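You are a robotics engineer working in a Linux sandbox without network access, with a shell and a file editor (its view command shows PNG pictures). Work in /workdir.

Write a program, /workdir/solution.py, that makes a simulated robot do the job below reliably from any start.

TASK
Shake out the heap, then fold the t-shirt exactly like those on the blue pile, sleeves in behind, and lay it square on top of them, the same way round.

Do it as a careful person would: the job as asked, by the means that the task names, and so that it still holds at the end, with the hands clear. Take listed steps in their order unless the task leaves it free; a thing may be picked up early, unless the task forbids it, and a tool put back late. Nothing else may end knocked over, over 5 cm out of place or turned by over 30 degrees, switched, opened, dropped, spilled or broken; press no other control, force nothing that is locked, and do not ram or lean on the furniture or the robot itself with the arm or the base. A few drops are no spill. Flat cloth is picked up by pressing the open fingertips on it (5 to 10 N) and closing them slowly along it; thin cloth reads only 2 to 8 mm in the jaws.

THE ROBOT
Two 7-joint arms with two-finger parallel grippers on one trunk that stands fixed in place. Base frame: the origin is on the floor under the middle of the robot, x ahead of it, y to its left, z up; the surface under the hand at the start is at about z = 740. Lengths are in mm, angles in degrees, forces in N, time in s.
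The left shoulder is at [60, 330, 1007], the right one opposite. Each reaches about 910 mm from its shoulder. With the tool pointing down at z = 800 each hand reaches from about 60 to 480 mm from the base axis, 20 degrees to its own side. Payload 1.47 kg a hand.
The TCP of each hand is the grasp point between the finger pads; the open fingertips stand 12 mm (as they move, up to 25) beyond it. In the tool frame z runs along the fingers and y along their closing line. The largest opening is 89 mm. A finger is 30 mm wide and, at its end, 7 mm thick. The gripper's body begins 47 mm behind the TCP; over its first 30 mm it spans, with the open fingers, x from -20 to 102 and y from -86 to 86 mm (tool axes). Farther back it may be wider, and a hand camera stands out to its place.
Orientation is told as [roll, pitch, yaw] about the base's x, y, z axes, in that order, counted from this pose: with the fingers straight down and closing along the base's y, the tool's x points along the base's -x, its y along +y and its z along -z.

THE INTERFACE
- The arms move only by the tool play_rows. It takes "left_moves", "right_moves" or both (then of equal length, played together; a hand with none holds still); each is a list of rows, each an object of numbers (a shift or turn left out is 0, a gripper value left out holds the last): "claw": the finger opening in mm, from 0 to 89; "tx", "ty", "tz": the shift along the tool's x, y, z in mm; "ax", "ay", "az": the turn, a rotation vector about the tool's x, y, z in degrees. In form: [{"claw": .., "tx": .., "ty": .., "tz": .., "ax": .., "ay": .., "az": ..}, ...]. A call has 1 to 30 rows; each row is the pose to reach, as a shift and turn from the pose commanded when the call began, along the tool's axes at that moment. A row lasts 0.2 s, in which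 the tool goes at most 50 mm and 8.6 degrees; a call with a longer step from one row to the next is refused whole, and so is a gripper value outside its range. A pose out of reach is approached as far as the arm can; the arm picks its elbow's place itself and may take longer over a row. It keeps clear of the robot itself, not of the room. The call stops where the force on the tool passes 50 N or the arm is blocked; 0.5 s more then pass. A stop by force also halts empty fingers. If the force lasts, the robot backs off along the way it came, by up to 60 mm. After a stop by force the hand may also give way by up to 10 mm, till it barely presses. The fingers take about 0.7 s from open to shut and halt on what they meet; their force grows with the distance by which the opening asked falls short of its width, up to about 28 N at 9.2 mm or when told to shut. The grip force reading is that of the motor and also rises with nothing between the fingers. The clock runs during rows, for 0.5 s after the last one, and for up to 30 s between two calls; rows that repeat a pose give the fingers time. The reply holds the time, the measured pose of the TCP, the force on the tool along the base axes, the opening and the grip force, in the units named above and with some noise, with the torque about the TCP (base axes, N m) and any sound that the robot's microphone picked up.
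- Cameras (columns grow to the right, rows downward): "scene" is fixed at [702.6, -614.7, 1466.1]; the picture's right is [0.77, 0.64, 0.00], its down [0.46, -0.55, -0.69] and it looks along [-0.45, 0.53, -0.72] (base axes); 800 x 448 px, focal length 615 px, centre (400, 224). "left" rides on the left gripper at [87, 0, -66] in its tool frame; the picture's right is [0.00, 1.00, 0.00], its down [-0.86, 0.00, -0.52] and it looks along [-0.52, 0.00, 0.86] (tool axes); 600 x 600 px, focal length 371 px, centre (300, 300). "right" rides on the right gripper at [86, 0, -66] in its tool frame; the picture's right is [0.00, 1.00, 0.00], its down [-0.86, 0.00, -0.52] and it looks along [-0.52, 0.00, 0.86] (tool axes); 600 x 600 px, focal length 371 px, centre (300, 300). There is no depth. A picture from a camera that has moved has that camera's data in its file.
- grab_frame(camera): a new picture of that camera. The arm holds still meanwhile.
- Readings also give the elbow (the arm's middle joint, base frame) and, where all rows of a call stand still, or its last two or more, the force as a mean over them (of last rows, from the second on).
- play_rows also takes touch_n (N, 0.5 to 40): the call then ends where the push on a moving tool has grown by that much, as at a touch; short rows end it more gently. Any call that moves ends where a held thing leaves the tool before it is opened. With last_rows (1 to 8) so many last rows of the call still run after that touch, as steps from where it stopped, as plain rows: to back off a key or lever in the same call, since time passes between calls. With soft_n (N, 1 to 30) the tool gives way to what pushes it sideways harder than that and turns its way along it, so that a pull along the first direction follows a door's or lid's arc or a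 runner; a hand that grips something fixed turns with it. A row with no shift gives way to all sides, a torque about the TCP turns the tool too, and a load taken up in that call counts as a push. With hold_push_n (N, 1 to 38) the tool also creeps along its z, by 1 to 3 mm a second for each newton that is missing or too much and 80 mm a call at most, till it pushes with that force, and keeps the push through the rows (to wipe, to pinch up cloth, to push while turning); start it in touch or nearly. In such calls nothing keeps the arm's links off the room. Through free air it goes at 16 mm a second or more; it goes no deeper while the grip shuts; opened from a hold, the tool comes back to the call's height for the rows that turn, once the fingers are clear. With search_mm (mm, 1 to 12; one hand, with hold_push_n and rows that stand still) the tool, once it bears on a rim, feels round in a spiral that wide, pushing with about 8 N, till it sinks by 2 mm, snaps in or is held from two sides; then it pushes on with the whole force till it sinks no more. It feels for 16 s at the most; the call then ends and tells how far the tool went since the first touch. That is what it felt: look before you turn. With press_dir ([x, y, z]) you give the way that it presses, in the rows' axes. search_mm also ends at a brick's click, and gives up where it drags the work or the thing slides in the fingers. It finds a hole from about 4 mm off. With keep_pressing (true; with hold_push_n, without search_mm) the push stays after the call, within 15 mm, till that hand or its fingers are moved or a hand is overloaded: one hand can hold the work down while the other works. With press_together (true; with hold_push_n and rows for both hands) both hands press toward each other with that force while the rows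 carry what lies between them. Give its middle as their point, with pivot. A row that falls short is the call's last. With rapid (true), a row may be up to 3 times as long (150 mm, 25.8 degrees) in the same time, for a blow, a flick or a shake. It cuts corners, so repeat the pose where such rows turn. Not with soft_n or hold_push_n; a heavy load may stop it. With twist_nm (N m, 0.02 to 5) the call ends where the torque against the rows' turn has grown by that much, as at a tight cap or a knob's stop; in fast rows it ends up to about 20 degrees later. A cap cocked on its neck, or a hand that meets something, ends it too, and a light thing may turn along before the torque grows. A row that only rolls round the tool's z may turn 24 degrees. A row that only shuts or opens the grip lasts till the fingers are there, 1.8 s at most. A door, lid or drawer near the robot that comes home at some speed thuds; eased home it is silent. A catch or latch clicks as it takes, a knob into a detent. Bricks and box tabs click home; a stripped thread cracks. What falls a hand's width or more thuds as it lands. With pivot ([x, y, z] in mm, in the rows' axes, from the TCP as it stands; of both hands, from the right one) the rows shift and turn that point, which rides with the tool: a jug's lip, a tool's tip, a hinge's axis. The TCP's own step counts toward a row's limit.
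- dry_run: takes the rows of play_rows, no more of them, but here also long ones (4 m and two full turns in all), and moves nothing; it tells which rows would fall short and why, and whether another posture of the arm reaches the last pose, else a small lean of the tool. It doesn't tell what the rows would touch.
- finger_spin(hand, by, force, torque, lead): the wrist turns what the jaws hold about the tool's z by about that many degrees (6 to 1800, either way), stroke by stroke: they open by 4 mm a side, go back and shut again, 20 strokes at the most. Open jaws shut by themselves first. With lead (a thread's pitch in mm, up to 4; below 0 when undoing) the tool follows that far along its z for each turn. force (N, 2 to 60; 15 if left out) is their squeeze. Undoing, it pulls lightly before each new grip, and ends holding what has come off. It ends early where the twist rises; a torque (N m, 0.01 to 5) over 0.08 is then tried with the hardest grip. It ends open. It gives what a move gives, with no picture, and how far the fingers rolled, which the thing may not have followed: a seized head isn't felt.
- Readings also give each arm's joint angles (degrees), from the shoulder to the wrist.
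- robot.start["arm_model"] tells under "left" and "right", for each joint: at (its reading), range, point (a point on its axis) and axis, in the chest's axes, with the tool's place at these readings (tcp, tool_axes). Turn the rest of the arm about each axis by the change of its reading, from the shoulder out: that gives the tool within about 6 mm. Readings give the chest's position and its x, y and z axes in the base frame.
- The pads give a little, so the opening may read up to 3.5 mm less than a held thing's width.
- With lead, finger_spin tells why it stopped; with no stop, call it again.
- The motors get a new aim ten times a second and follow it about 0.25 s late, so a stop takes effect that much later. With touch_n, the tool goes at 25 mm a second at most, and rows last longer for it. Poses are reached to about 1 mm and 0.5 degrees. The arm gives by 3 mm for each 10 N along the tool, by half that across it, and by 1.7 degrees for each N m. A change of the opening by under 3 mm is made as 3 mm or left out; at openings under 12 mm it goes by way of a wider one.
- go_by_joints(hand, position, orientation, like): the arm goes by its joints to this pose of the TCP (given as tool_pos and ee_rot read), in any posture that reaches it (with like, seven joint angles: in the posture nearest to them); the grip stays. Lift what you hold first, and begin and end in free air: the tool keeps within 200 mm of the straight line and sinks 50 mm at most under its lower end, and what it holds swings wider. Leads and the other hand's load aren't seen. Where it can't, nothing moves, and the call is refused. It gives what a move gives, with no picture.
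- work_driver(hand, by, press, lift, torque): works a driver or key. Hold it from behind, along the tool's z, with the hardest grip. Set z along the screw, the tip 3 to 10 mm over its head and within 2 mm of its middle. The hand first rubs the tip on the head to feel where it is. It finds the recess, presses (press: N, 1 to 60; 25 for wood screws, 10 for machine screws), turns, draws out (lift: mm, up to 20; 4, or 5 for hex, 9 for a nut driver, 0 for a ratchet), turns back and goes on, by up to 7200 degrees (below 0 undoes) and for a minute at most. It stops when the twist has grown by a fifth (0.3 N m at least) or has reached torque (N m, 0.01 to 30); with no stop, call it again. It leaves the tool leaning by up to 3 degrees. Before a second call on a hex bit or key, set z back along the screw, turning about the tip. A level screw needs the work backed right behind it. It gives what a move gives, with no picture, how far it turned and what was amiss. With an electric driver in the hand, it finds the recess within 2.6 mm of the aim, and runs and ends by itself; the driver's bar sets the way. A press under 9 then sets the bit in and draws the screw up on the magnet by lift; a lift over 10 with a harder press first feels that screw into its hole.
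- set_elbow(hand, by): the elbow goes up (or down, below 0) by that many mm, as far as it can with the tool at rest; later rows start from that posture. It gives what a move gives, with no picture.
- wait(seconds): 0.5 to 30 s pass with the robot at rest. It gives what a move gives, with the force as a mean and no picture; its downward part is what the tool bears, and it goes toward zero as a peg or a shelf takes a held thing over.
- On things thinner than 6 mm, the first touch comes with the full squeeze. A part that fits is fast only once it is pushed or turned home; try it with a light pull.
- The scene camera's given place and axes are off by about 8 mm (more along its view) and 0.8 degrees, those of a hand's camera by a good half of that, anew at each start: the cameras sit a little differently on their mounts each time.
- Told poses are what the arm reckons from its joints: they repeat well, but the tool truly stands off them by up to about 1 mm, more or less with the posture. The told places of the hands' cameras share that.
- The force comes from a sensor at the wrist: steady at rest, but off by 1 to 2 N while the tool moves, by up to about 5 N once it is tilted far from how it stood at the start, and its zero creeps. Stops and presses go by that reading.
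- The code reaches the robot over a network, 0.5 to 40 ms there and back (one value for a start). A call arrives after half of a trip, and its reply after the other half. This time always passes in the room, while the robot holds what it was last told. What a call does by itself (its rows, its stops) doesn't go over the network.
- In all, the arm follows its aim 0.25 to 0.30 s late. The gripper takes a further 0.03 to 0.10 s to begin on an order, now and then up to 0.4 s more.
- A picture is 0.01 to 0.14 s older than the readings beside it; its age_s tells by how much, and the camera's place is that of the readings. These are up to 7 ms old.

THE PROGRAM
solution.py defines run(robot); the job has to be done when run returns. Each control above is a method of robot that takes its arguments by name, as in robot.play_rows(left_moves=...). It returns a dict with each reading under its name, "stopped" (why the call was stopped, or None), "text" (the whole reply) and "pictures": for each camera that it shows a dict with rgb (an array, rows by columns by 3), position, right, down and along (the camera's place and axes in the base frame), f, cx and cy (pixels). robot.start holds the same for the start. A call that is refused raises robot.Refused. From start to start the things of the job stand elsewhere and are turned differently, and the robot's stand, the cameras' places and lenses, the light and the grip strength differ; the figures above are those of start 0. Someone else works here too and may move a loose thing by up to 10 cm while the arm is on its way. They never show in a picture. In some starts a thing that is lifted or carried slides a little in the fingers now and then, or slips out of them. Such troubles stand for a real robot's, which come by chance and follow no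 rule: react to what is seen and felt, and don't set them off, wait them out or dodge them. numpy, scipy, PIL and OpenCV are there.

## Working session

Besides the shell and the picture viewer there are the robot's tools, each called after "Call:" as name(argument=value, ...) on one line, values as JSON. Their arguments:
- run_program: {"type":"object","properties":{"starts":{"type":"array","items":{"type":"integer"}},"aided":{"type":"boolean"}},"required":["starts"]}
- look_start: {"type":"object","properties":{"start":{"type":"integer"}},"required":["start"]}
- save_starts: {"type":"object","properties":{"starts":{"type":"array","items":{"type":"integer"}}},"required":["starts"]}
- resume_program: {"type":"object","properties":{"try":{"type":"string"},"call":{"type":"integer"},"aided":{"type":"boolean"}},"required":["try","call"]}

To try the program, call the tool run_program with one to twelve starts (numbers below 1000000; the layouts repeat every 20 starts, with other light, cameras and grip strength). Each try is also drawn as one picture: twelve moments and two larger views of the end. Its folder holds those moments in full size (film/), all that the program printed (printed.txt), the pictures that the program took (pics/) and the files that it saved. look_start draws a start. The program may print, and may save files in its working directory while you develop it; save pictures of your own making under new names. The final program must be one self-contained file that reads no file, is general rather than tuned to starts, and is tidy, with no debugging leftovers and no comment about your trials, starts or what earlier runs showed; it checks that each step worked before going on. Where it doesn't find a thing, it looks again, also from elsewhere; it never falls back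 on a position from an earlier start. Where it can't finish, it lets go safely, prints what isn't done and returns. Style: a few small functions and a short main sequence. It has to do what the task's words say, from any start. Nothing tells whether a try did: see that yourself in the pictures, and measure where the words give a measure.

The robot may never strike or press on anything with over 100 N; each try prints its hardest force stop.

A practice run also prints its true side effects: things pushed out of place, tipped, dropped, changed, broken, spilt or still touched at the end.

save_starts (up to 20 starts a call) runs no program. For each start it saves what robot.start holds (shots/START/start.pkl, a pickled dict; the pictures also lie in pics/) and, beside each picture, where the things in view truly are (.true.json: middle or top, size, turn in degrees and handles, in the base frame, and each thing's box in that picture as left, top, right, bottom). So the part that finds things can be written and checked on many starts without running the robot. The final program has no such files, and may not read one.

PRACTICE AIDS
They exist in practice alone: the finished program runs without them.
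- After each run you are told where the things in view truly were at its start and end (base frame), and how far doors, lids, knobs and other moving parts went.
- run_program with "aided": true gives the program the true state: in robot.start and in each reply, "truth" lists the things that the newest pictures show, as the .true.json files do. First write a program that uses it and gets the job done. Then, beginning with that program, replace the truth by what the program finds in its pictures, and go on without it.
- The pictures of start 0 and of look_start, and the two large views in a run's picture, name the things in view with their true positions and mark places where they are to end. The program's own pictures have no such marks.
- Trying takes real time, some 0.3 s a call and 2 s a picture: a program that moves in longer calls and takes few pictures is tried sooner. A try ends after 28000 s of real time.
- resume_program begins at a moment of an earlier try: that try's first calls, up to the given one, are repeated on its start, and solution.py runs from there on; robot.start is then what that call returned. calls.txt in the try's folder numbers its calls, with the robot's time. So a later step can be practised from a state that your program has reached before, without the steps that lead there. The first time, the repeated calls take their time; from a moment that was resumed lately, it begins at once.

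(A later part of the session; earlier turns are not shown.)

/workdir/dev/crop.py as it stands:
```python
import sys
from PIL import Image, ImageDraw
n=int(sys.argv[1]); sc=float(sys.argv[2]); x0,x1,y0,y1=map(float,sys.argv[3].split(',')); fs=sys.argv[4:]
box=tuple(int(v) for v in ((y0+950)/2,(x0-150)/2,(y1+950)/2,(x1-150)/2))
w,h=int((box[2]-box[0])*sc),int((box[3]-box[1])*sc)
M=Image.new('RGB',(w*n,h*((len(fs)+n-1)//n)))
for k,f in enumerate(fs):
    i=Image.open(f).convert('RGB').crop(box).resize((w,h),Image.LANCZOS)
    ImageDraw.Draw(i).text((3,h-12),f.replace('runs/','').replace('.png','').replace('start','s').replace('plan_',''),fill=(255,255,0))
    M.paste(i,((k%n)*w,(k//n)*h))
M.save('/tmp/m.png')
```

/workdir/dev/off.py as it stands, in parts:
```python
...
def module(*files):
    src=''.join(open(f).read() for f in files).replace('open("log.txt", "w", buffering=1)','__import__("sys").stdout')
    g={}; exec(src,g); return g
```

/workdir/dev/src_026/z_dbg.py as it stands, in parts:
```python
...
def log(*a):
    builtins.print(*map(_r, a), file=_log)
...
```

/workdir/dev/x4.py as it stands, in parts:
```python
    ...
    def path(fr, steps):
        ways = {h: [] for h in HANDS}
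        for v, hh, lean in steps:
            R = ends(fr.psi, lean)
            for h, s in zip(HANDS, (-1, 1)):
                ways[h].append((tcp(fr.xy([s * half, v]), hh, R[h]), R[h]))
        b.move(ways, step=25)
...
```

View /tmp/m.png

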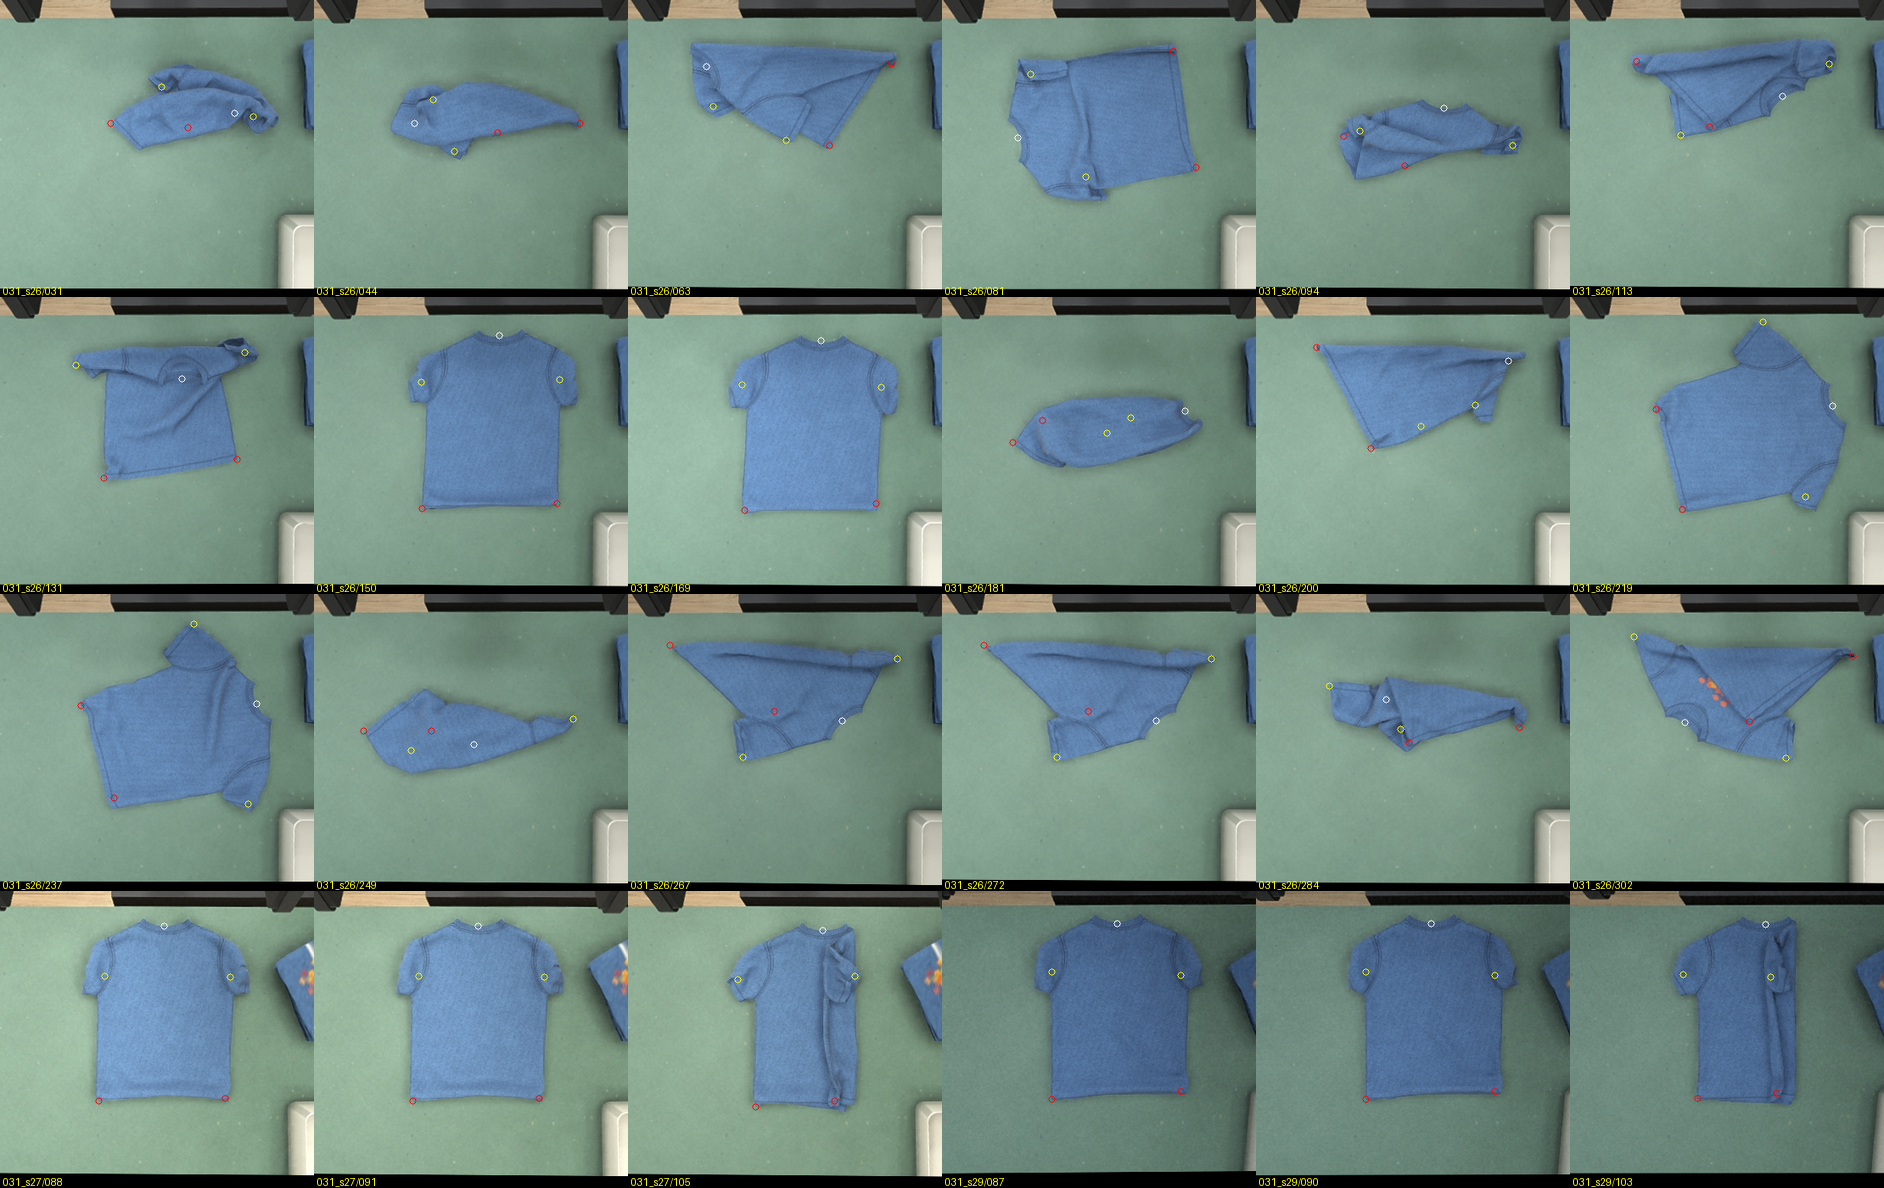

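```bash
cd /workdir; f() { grep -B3 "^side -1" runs/031_start$1/log.txt | grep look | head -1 | awk -v s=$1 '{printf "runs/031_start%s/raw_%03d.png ", s, substr($1,2)}'; }; python3 dev/crop.py 5 1.65 180,680,-530,-70 runs/031_start22/raw_130.png runs/031_start26/raw_150.png runs/031_start24/raw_288.png $(f 27) $(f 29) $(f 21) $(f 25) $(f 28) $(f 30) $(f 31); for s in 21 25 27 28 29 30 31; do grep -A14 '^fold 1' runs/031_start$s/log.txt | grep 'hold_push\|fold\|claw24' | cut -c1-170;  grep '^side -1' runs/031_start$s/log.txt | head -1; done
```

```text
fold 1 {'left': [150.53, 408], 'right': [152, 115]} [214.31, -262.54]
#264 [2600s 612] hold_push_n press_dir claw0  | l [622, -167, 2] F[-0.8, 0.2, 7.1] w3.2 g6 j10
#266 [2648s 620] hold_push_n press_dir claw0  | r [332, -161, 4] F[-0.6, 0.3, 6.9] w3.2 g8 j31
#269 [2679s 625]  claw24  | l [623, -220, 9] F[-0.2, 0.4, 0.9] w24.1 g0 j9 | r [327, -251, 7] F[0.0, -0.8, 1.3] w24.1 g0 j13
side -1 [223.9, -267.79] 179.38 15.53 [144, 189, 221, 213, 152, 152, 151, 149, 148, 148]
fold 1 {'left': [150.56, 408], 'right': [152, 115]} [220.86, -232.03]
#161 [1581s 367] hold_push_n press_dir claw0  | l [629, -82, 2] F[-1.5, 0.7, 7.4] w3.2 g7 j3
#163 [1606s 370] hold_push_n press_dir claw0  | r [336, -79, 4] F[-0.4, 0.1, 6.7] w4.8 g17 j46
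#166 [1651s 377]  claw24  | l [629, -182, 8] F[-0.1, 0.3, 0.5] w24.0 g0 j7 | r [335, -218, 8] F[-0.3, -0.6, 3.6] w24.4 g0 j19
side -1 [230.7, -250.2] 181.9 10.01 [121, 169, 188, 177, 143, 144, 145, 145, 146, 149]
fold 1 {'left': [146.79, 408], 'right': [152, 115]} [214.0, -266.56]
#96 [965s 219] hold_push_n press_dir claw0  | l [624, -190, 2] F[-0.5, 1.2, 6.1] w2.3 g28 j4
#98 [1024s 227] hold_push_n press_dir claw0  | r [330, -179, 3] F[-0.1, 0.8, 6.7] w3.6 g10 j26
#101 [1071s 234]  claw24  | l [622, -222, 8] F[0.9, 1.4, -0.5] w24.4 g0 j6 | r [328, -258, 7] F[0.3, -0.6, 1.0] w23.9 g0 j14
side -1 [228.15, -273.41] 180.18 16.11 [143, 189, 211, 203, 147, 147, 150, 150, 152, 154]
fold 1 {'left': [151.08, 408], 'right': [152, 115]} [214.47, -266.96]
#147 [1461s 320] hold_push_n press_dir claw0  | l [619, -155, 2] F[-1.8, -0.6, 6.6] w4.1 g7 j-6
#149 [1491s 324] hold_push_n press_dir claw0  | r [327, -161, 4] F[0.7, -1.2, 6.5] w6.0 g17 j28
#152 [1542s 330]  claw24  | l [620, -209, 8] F[-0.6, 0.5, 0.5] w23.7 g0 j-1 | r [328, -251, 7] F[0.6, 0.2, -0.1] w23.7 g0 j10
side -1 [230.72, -267.88] 180.59 9.8 [143, 207, 227, 218, 156, 153, 151, 148, 146, 146]
fold 1 {'left': [153.2, 408], 'right': [152, 115]} [204.71, -267.39]
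#95 [811s 208] hold_push_n press_dir claw0  | l [612, -149, 2] F[-1.1, 0.5, 6.1] w3.1 g28 j5
#97 [839s 212] hold_push_n press_dir claw0  | r [319, -153, 4] F[-1.5, 0.1, 7.9] w4.1 g28 j31
#99 [879s 218]  claw24  | l [612, -218, 9] F[-0.2, 0.1, 1.1] w24.0 g0 j7 | r [318, -255, 9] F[0.0, -0.5, 3.3] w24.0 g0 j12
side -1 [215.05, -280.24] 180.07 2.14 [138, 184, 196, 194, 140, 138, 138, 138, 138, 140]
fold 1 {'left': [150.53, 408], 'right': [152, 115]} [210.87, -266.66]
#255 [2446s 599] hold_push_n press_dir claw0  | l [622, -172, 1] F[-1.2, -1.9, 6.9] w2.7 g8 j-7
#257 [2463s 602] hold_push_n press_dir claw0  | r [329, -162, 6] F[-2.1, -0.3, 6.9] w2.7 g28 j30
#260 [2495s 609]  claw24  | l [620, -230, 9] F[-0.1, -1.6, -0.3] w23.8 g0 j-2 | r [325, -258, 9] F[-0.7, 0.0, 3.3] w23.8 g0 j11
side -1 [219.99, -270.32] 179.97 2.11 [116, 198, 224, 212, 158, 158, 158, 158, 157, 159]
fold 1 {'left': [152.61, 408], 'right': [152, 115]} [215.29, -266.78]
#143 [1470s 314] hold_push_n press_dir claw0  | l [617, -150, 2] F[-0.9, -0.2, 6.6] w2.9 g28 j4
#145 [1522s 322] hold_push_n press_dir claw0  | r [326, -164, 5] F[-0.1, 0.4, 7.7] w3.3 g11 j25
#148 [1559s 328]  claw24  | l [620, -201, 8] F[-0.2, -0.1, 0.3] w23.5 g0 j6 | r [329, -247, 10] F[0.0, -0.2, 0.9] w24.0 g0 j10
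side -1 [230.87, -256.98] 180.22 5.0 [153, 195, 218, 208, 160, 158, 156, 154, 152, 151]
```

View /tmp/m.png

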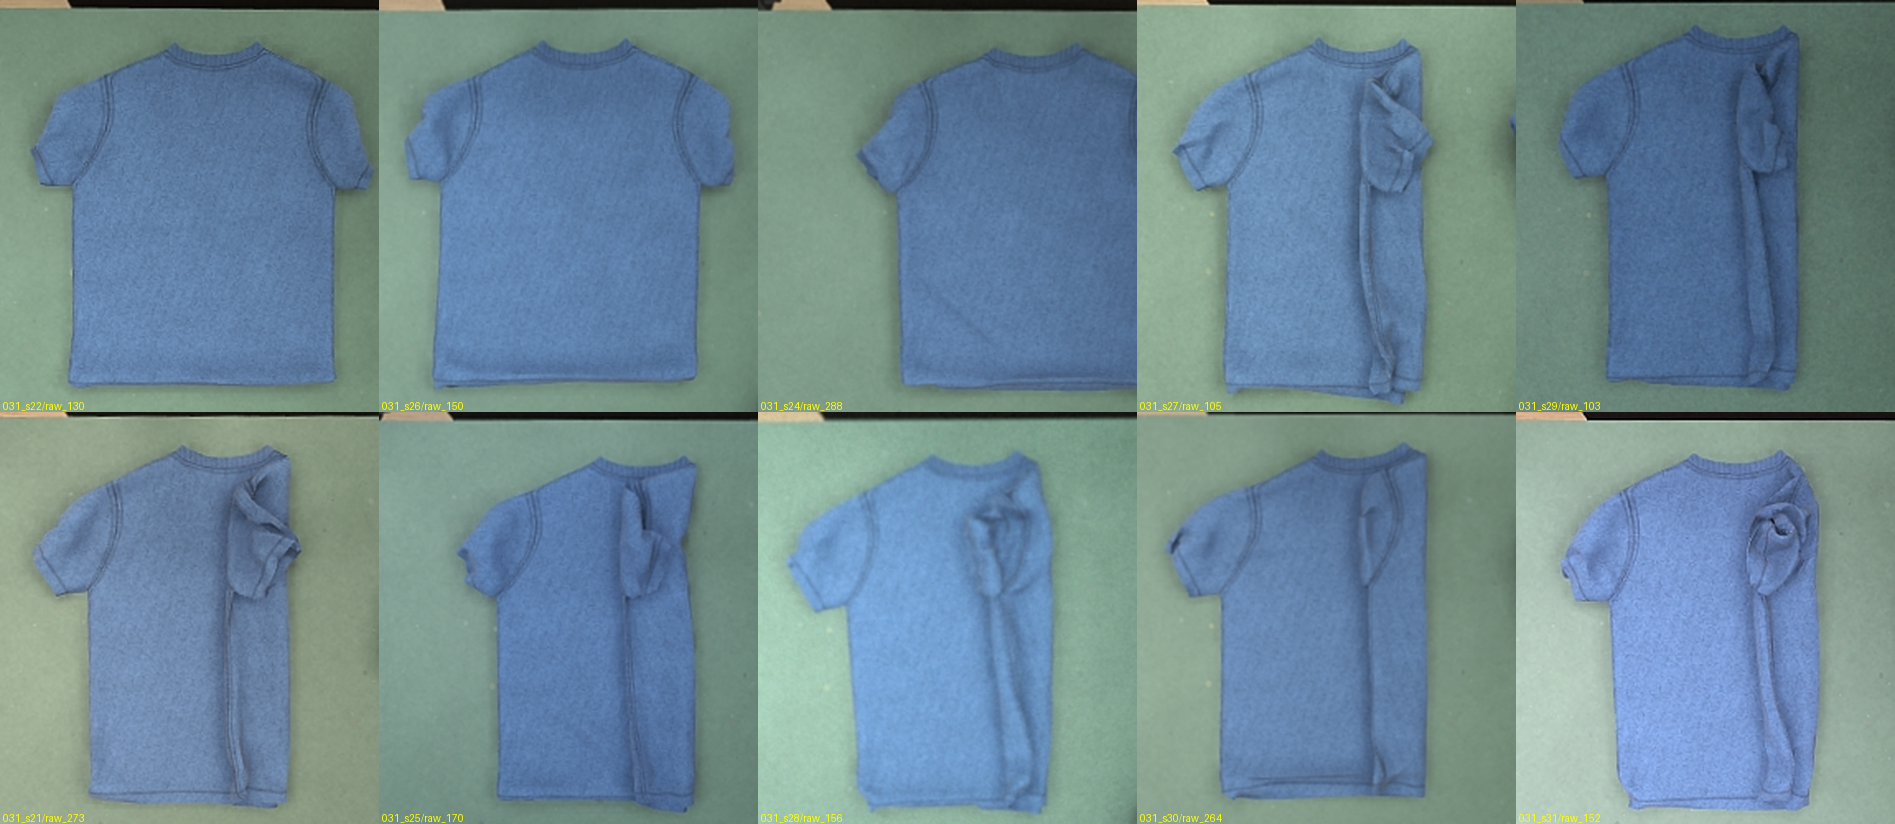

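```bash
cd /workdir; for s in 21 23 25 28 30 31; do echo == $s; sed -n '/^side -1/,$p' runs/031_start$s/log.txt | awk '/^side|^fold|^box/{print} /hold_push/{print $8,$9,$10,$11,$15,$16} /look/{print}' | cut -c1-170 | sed 's/\.0\([],]\)/\1/g' | awk '!(/look/ && $3==p){print} /look/{p=$3}' | head -15 | tr '\n' '~' | sed 's/~\([lr]\) / ; \1 /g' | tr '~' '\n'; done; grep -B6 -A3 'passed its limit' runs/031_start26/log.txt | cut -c1-220 | head -24;  grep -B4 'held thing left' runs/031_start26/log.txt | cut -c1-220 | head; grep -B5 '^SHORT' runs/031_start26/log.txt | cut -c1-320
```

```text
== 21
side -1 [223.9, -267.79] 179.38 15.53 [144, 189, 221, 213, 152, 152, 151, 149, 148, 148] ; r [357, -471, 4] w6.8 g6
#284 look [[[645, -236, 761], [640, -415, 742], [354, -405, 752], [346, -183, 757]], [236, -266, 742], 0.67, 774]
side -1 [223.99, -275.38] 180.36 14.34 [147, 153, 153, 152, 154, 152, 150, 151, 149, 149]
fold -1 {'left': [135.43, 112], 'right': [141.21, 408]} [223.99, -275.38] ; l [339, -411, 5] w3.6 g5 ; r [634, -414, 2] w2.9 g20
#298 look [[[651, -250, 760], [634, -344, 766], [350, -303, 754], [350, -185, 756]], [237, -265, 743], 0.53, 774]
box [441.3, -279.84] 176.63 [196.84, 438.07] 0.91 [[82, 97], [91, 98], [85, 98], [91, 96], [94, 93], [97, 90], [96, 82]] ; l [655, -213, 4] w2.3 g20 ; r [647, -358, 4] w4.0 g6
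#312 look [[[239, -229, 754], [218, -302, 745], [372, -304, 752], [369, -188, 749]], [261, -268, 742], 0.27, 781]
box [335.64, -275.39] 172.57 [202.55, 223.5] 0.87 [[101, 79], [99, 99], [100, 95]] ; l [447, -205, 6] w5.6 g21 ; r [426, -364, 5] w7.5 g20
== 23
side -1 [236.78, -271.26] 181.34 2.94 [146, 201, 223, 204, 142, 142, 143, 144, 145, 148] ; r [361, -472, 2] w5.2 g5
#114 look [[[642, -192, 751], [662, -409, 745], [338, -409, 760], [330, -192, 765]], [243, -270, 742], 0.67, 772]
side -1 [237.2, -286.92] 183.93 3.02 [141, 148, 148, 146, 144, 145, 145, 146, 149, 150]
fold -1 {'left': [130.48, 112], 'right': [143.61, 408]} [237.2, -286.92] ; l [359, -412, 4] w3.6 g8 ; r [655, -401, 2] w2.9 g28
#128 look [[[646, -203, 752], [651, -316, 758], [334, -305, 760], [330, -193, 765]], [243, -271, 743], 0.53, 772]
box [455.69, -275.61] 182.7 [185.26, 435.28] 0.95 [[91, 90], [91, 93], [91, 92], [92, 92], [89, 92], [88, 93], [90, 91]] ; l [661, -193, 3] w1.6 g28 ; r [667, -341, 4] w3.6 g28
#141 look [[[269, -221, 759], [261, -323, 750], [353, -302, 760], [352, -194, 759]], [262, -266, 742], 0.28, 781]
box [365, -278] 180.0 [192, 210] 0.94 [[92, 94], [96, 96], [92, 92]] ; l [459, -203, 8] w6.5 g28 ; r [460, -354, 9] w7.2 g28
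== 25
side -1 [230.7, -250.2] 181.9 10.01 [121, 169, 188, 177, 143, 144, 145, 145, 146, 149]
fold -1 {'left': [169.71, 112], 'right': [141.47, 408]} [230.7, -250.2] ; l [349, -417, 3] w2.4 g26 ; r [644, -378, 2] w2.8 g28
#183 look [[[644, -225, 761], [641, -295, 763], [345, -250, 757], [347, -198, 750]], [246, -210, 742], 0.44, 787]
box [445.35, -227.93] 173.45 [172.64, 424.88] 0.86 [[64, 86], [59, 78], [73, 70], [82, 77], [86, 82], [86, 84], [85, 86]] ; l [654, -183, 3] w3.2 g28 ; r [639, -321, 4] w6.0 g14
#197 look [[[259, -170, 745], [242, -226, 742], [364, -257, 757], [357, -195, 749]], [257, -203, 742], 0.25, 783]
box [352.1, -208.18] 171.97 [177.04, 211.09] 0.92 [[89, 89], [84, 85], [82, 87]] ; l [455, -157, 5] w6.8 g21 ; r [436, -293, 4] w5.2 g28
#216 look [[[518, 201, 788], [517, 70, 798], [465, 77, 799], [466, 162, 807]], [552, 143, 774], 0.26, 821]
== 28
side -1 [230.72, -267.88] 180.59 9.8 [143, 207, 227, 218, 156, 153, 151, 148, 146, 146] ; r [365, -473, 3] w5.2 g20
#166 look [[[636, -201, 756], [655, -394, 745], [354, -386, 755], [304, -279, 758]], [241, -271, 742], 0.66, 775]
side -1 [229.81, -276.75] 181.55 7.22 [143, 148, 149, 148, 147, 152, 151, 148, 145, 146]
fold -1 {'left': [130.78, 112], 'right': [138, 408]} [229.81, -276.75] ; l [346, -406, 4] w2.8 g28 ; r [642, -403, 2] w2.8 g27
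#179 look [[[639, -217, 756], [643, -326, 763], [368, -286, 765], [304, -278, 759]], [241, -271, 742], 0.53, 775]
box [446.73, -276.69] 178.74 [189.29, 435.85] 0.92 [[79, 93], [92, 94], [94, 91], [95, 93], [92, 94], [91, 91], [83, 90]] ; l [656, -215, 6] w2.8 g28 ; r [654, -355, 3] w2.0 g28
#192 look [[[250, -213, 745], [244, -306, 745], [379, -293, 764], [314, -278, 757]], [253, -269, 742], 0.27, 779]
box [346.8, -279.94] 178.98 [193.4, 211.57] 0.94 [[97, 87], [96, 92], [95, 95]] ; l [443, -203, 6] w6.0 g28 ; r [440, -362, 5] w6.0 g28
== 30
side -1 [219.99, -270.32] 179.97 2.11 [116, 198, 224, 212, 158, 158, 158, 158, 157, 159] ; r [351, -474, 2] w4.7 g18
#274 look [[[636, -241, 765], [645, -418, 751], [353, -386, 761], [336, -245, 745]], [238, -264, 742], 0.66, 774]
side -1 [219.72, -275.88] 180.56 3.22 [135, 147, 149, 150, 154, 159, 159, 159, 160, 160]
fold -1 {'left': [131.39, 112], 'right': [152.05, 408]} [219.72, -275.88] ; l [335, -408, 4] w3.9 g9 ; r [629, -424, 3] w2.3 g27
#288 look [[[638, -263, 762], [640, -320, 750], [363, -290, 748], [336, -245, 745]], [237, -264, 742], 0.49, 777]
box [433.66, -277.28] 176.36 [179.91, 435.26] 0.91 [[81, 90], [84, 81], [84, 78], [88, 84], [90, 87], [89, 89], [87, 90]] ; l [646, -220, 2] w2.0 g27 ; r [637, -364, 5] w5.1 g27
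#301 look [[[231, -227, 750], [220, -286, 747], [378, -298, 746], [355, -246, 745]], [255, -259, 742], 0.26, 782]
box [325.68, -270.85] 173.66 [183.76, 215.56] 0.94 [[85, 87], [91, 87], [91, 89]] ; l [430, -208, 6] w7.0 g27 ; r [413, -357, 4] w6.6 g22
== 31
side -1 [230.87, -256.98] 180.22 5.0 [153, 195, 218, 208, 160, 158, 156, 154, 152, 151] ; r [367, -456, 3] w7.7 g10
#163 look [[[641, -198, 756], [657, -396, 747], [375, -389, 760], [323, -231, 759]], [239, -274, 742], 0.66, 782]
side -1 [230.23, -268.62] 181.23 5.94 [136, 141, 140, 141, 144, 149, 154, 152, 151, 148]
fold -1 {'left': [122.18, 112], 'right': [139.85, 408]} [230.23, -268.62] ; l [347, -390, 8] w2.4 g11 ; r [642, -400, 2] w2.4 g27
box [442, -274] 180.0 [196, 432] 0.94 [[90, 94], [98, 98], [94, 98], [96, 98], [96, 96], [92, 94], [86, 90]] ; l [649, -203, 5] w2.9 g27 ; r [649, -349, 4] w5.3 g16
#190 look [[[231, -224, 742], [233, -308, 742], [374, -317, 752], [335, -234, 753]], [251, -274, 742], 0.28, 785]
box [339, -275] 180.0 [198, 214] 0.93 [[91, 95], [99, 99], [95, 97]] ; l [435, -195, 5] w5.3 g28 ; r [436, -358, 7] w6.8 g28
#209 look [[[552, 126, 799], [572, 22, 795], [480, 21, 793], [491, 108, 805]], [582, 84, 783], 0.28, 822]
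#380 look [[[502.0, -179.0, 742.0], [473.0, -484.0, 742.0], [288.0, -566.0, 753.0], [328.0, -95.0, 749.0]], [386.0, -337.0, 746.0], 0.61, 772.0]
hem 0.99
STATE mishap True [[490.0, -336.0], 175, 151]
#381 [3310s 905]  claw50  | r [293, -546, 83] F[0.3, -0.3, -0.4] w50.0 g0 j76
#382 [3311s 906]   | r [294, -547, 45] F[0.3, -0.3, -0.7] w50.0 g0 j73
#383 [3316s 909] touch_n stopped in row 2 (right hand): touch; the commanded pose now l | r [294, -546, -3] F[1.1, -0.1, 0.5] w52.4 g2 j64
#384 [3319s 910] hold_push_n press_dir claw0 stopped in row 1 (right hand): the force on the tool passed its limit at 50 N (the readings are from after the | r [295, -548, 0] F[1.0, -0.3, 0.7] w4.4 g23 j65
MISHAP stopped in row 1 (right hand): the force on the tool passed its limit at 50 N (the readings are from after the stop); the commanded pose is now the measured one
#385 [3322s 911]  claw36  | l [380, 270, 340] F[-0.1, 0.2, -1.1] w35.5 g0 j22 | r [296, -548, -1] F[0.4, -0.1, -0.4] w35.5 g0 j64
#386 [3326s 913]   | l [380, 270, 340] F[-0.2, 0.3, -1.1] w35.5 g0 j22 | r [296, -547, 90] F[0.5, -0.2, -0.8] w35.5 g0 j74
RESTART the shirt does not come to lie open
STATE stretch True [[488.0, -334.0], 175, 152]
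#372 [3289s 891]  claw50  | r [293, -544, 85] F[0.5, -0.2, -0.6] w49.6 g0 j73
#373 [3289s 891]   | r [294, -543, 45] F[0.5, -0.6, -0.5] w49.6 g0 j73
#374 [3293s 894] touch_n stopped in row 2 (right hand): touch; the commanded pose now l | r [293, -542, -2] F[0.4, -0.7, 1.7] w49.6 g0 j66
#375 [3297s 895] hold_push_n press_dir claw0 stopped in row 1 (right hand): the held thing left the tool; the commanded pose is now the measured one | r [296, -543, 0] F[0.4, -0.6, 0.7] w4.4 g23 j66
MISHAP stopped in row 1 (right hand): the held thing left the tool; the commanded pose is now the measured one
#330 [2949s 787] touch_n stopped in row 1 (left hand): touch; the commanded pose now li | l [446, -184, 487] F[1.4, -2.0, -1.8] w4.0 g23 j-41 | r [444, -496, 486] F[0.4, 1.4, -0.4] w3.6 g23 j57
SPAN 304.05
#331 [2952s 788]   | l [446, -193, 490] F[1.4, 0.0, -1.8] w4.0 g23 j-40 | r [446, -488, 490] F[0.7, -0.4, -0.9] w3.6 g23 j58
#332 [2960s 790] rapid  | l [446, -194, 490] F[1.2, -0.4, -1.9] w4.0 g23 j-40 | r [446, -487, 490] F[0.6, -0.5, -0.8] w3.6 g23 j56
#333 [2971s 792]   | l [218, -149, 471] F[0.0, -1.0, -1.2] w4.0 g23 j-20 | r [197, -450, 470] F[0.8, 0.4, -0.8] w3.6 g23 j19
SHORT ['left hand out of reach, approached as far as the arm can: row 6 (row 6: the arm would meet the other arm; short by 22.0 mm and 2.0 degrees)'] [[86.7, 11.1, -18.4, 59.8, 3.2, 103.0, -20.4], [89.8, 48.6, -163.7, 105.1, 14.3, 121.6, 18.6]]
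```

```bash
cd /workdir; cat > /tmp/t.py <<'E'
import sys,glob,re,ast,numpy as np,cv2
sys.path.insert(0,'dev'); from off import *
g=module('dev/src/a_head.py','dev/src/b_see.py'); g['log']=lambda *a:None
from scipy import ndimage as ndi
for d in sorted(glob.glob('runs/031_start*')):
    L=open(d+'/log.txt').read().splitlines()
    k=next(i for i,l in enumerate(L) if l.startswith('room')); left=float(L[k].split()[2]); edge=float(L[k].split()[1])
    out=[];prev=None
    for i,l in enumerate(L[k:],k):
        m=re.match(r'#(\d+) look (.*)',l)
        if not m or m[2]=='None' or m[2]==prev: continue
        prev=m[2]
        c,neck,op,_=ast.literal_eval(m[2]); c=np.array(c)
        if op<0.55: continue
        h=c[1,:2]-c[0,:2]; n=np.array(neck[:2])-c[:2,:2].mean(0); face=np.sign(h[0]*n[1]-h[1]*n[0])
        rgb=cv2.GaussianBlur(cv2.imread(f'{d}/raw_{int(m[1]):03d}.png')[...,::-1].astype('f4')+1,(0,0),0.7); t=rgb.sum(2,keepdims=True); v=rgb/np.where(t>45,t,np.nan)
        col=np.nanmedian(v[60:280],axis=(0,1)); P=g['PLACES']
        b=g['blobs'](g['cloth_mask'](v,col)&(P[...,1]<left+10)&(P[...,0]>edge-20))
        if not b: continue
        mask=max(b,key=np.sum); inner=ndi.binary_erosion(mask,iterations=3)
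        s=v[...,2]-v[...,0]; med=np.median(s[mask])
        out.append(f"{m[1]}:{'UP' if face>0 else 'dn'} {np.sum(mask&g['print_mask'](v))}/{np.sum(inner&(s<0.5*med))}")
    print(d[-2:],' | '.join(out))
E
python3 /tmp/t.py
```

```text
20 62:UP 0/0
21 49:UP 0/0 | 68:UP 0/18 | 87:UP 716/1521 | 138:dn 133/268 | 169:UP 2/1 | 187:UP 681/1498 | 237:dn 33/56 | 256:dn 0/0 | 273:dn 0/0 | 284:dn 0/0
22 81:dn 0/0 | 112:dn 0/0 | 130:dn 0/0 | 148:dn 0/0 | 199:dn 0/0
23 51:dn 541/1342 | 69:dn 30/109 | 87:dn 0/0 | 103:dn 0/0 | 114:dn 0/0
24 50:UP 0/0 | 68:UP 0/64 | 87:UP 621/1412 | 117:dn 626/1389 | 135:dn 0/0 | 153:dn 0/0 | 171:dn 0/0 | 220:dn 0/0 | 239:dn 0/0 | 270:dn 0/0 | 288:dn 0/0 | 306:dn 0/0 | 357:dn 0/0
25 50:UP 0/0 | 68:UP 0/82 | 86:UP 578/1367 | 117:dn 566/1322 | 135:dn 0/0 | 153:dn 0/0 | 170:dn 0/0
26 81:dn 0/0 | 131:dn 0/0 | 150:dn 0/0 | 169:dn 0/0 | 219:dn 0/0 | 237:dn 0/0 | 267:UP 0/0 | 302:dn 101/406 | 320:dn 0/0 | 371:dn 551/891 | 380:dn 551/887
27 50:dn 648/1431 | 69:dn 29/59 | 88:dn 0/0 | 105:dn 0/0
28 62:UP 0/0 | 80:UP 463/1465 | 111:dn 0/0 | 129:dn 0/0 | 142:dn 0/0 | 156:dn 0/0 | 166:dn 0/0
29 50:dn 617/1409 | 68:dn 15/3 | 87:dn 0/0 | 103:dn 0/0
30 49:UP 0/0 | 68:UP 619/1473 | 147:UP 505/1317 | 217:dn 0/0 | 236:dn 0/0 | 250:dn 0/0 | 264:dn 0/0 | 274:dn 0/0
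31 49:UP 0/0 | 68:UP 0/42 | 87:UP 613/1380 | 117:dn 6/1 | 135:dn 0/0 | 152:dn 0/0 | 163:dn 0/0 | 177:dn 0/0
```

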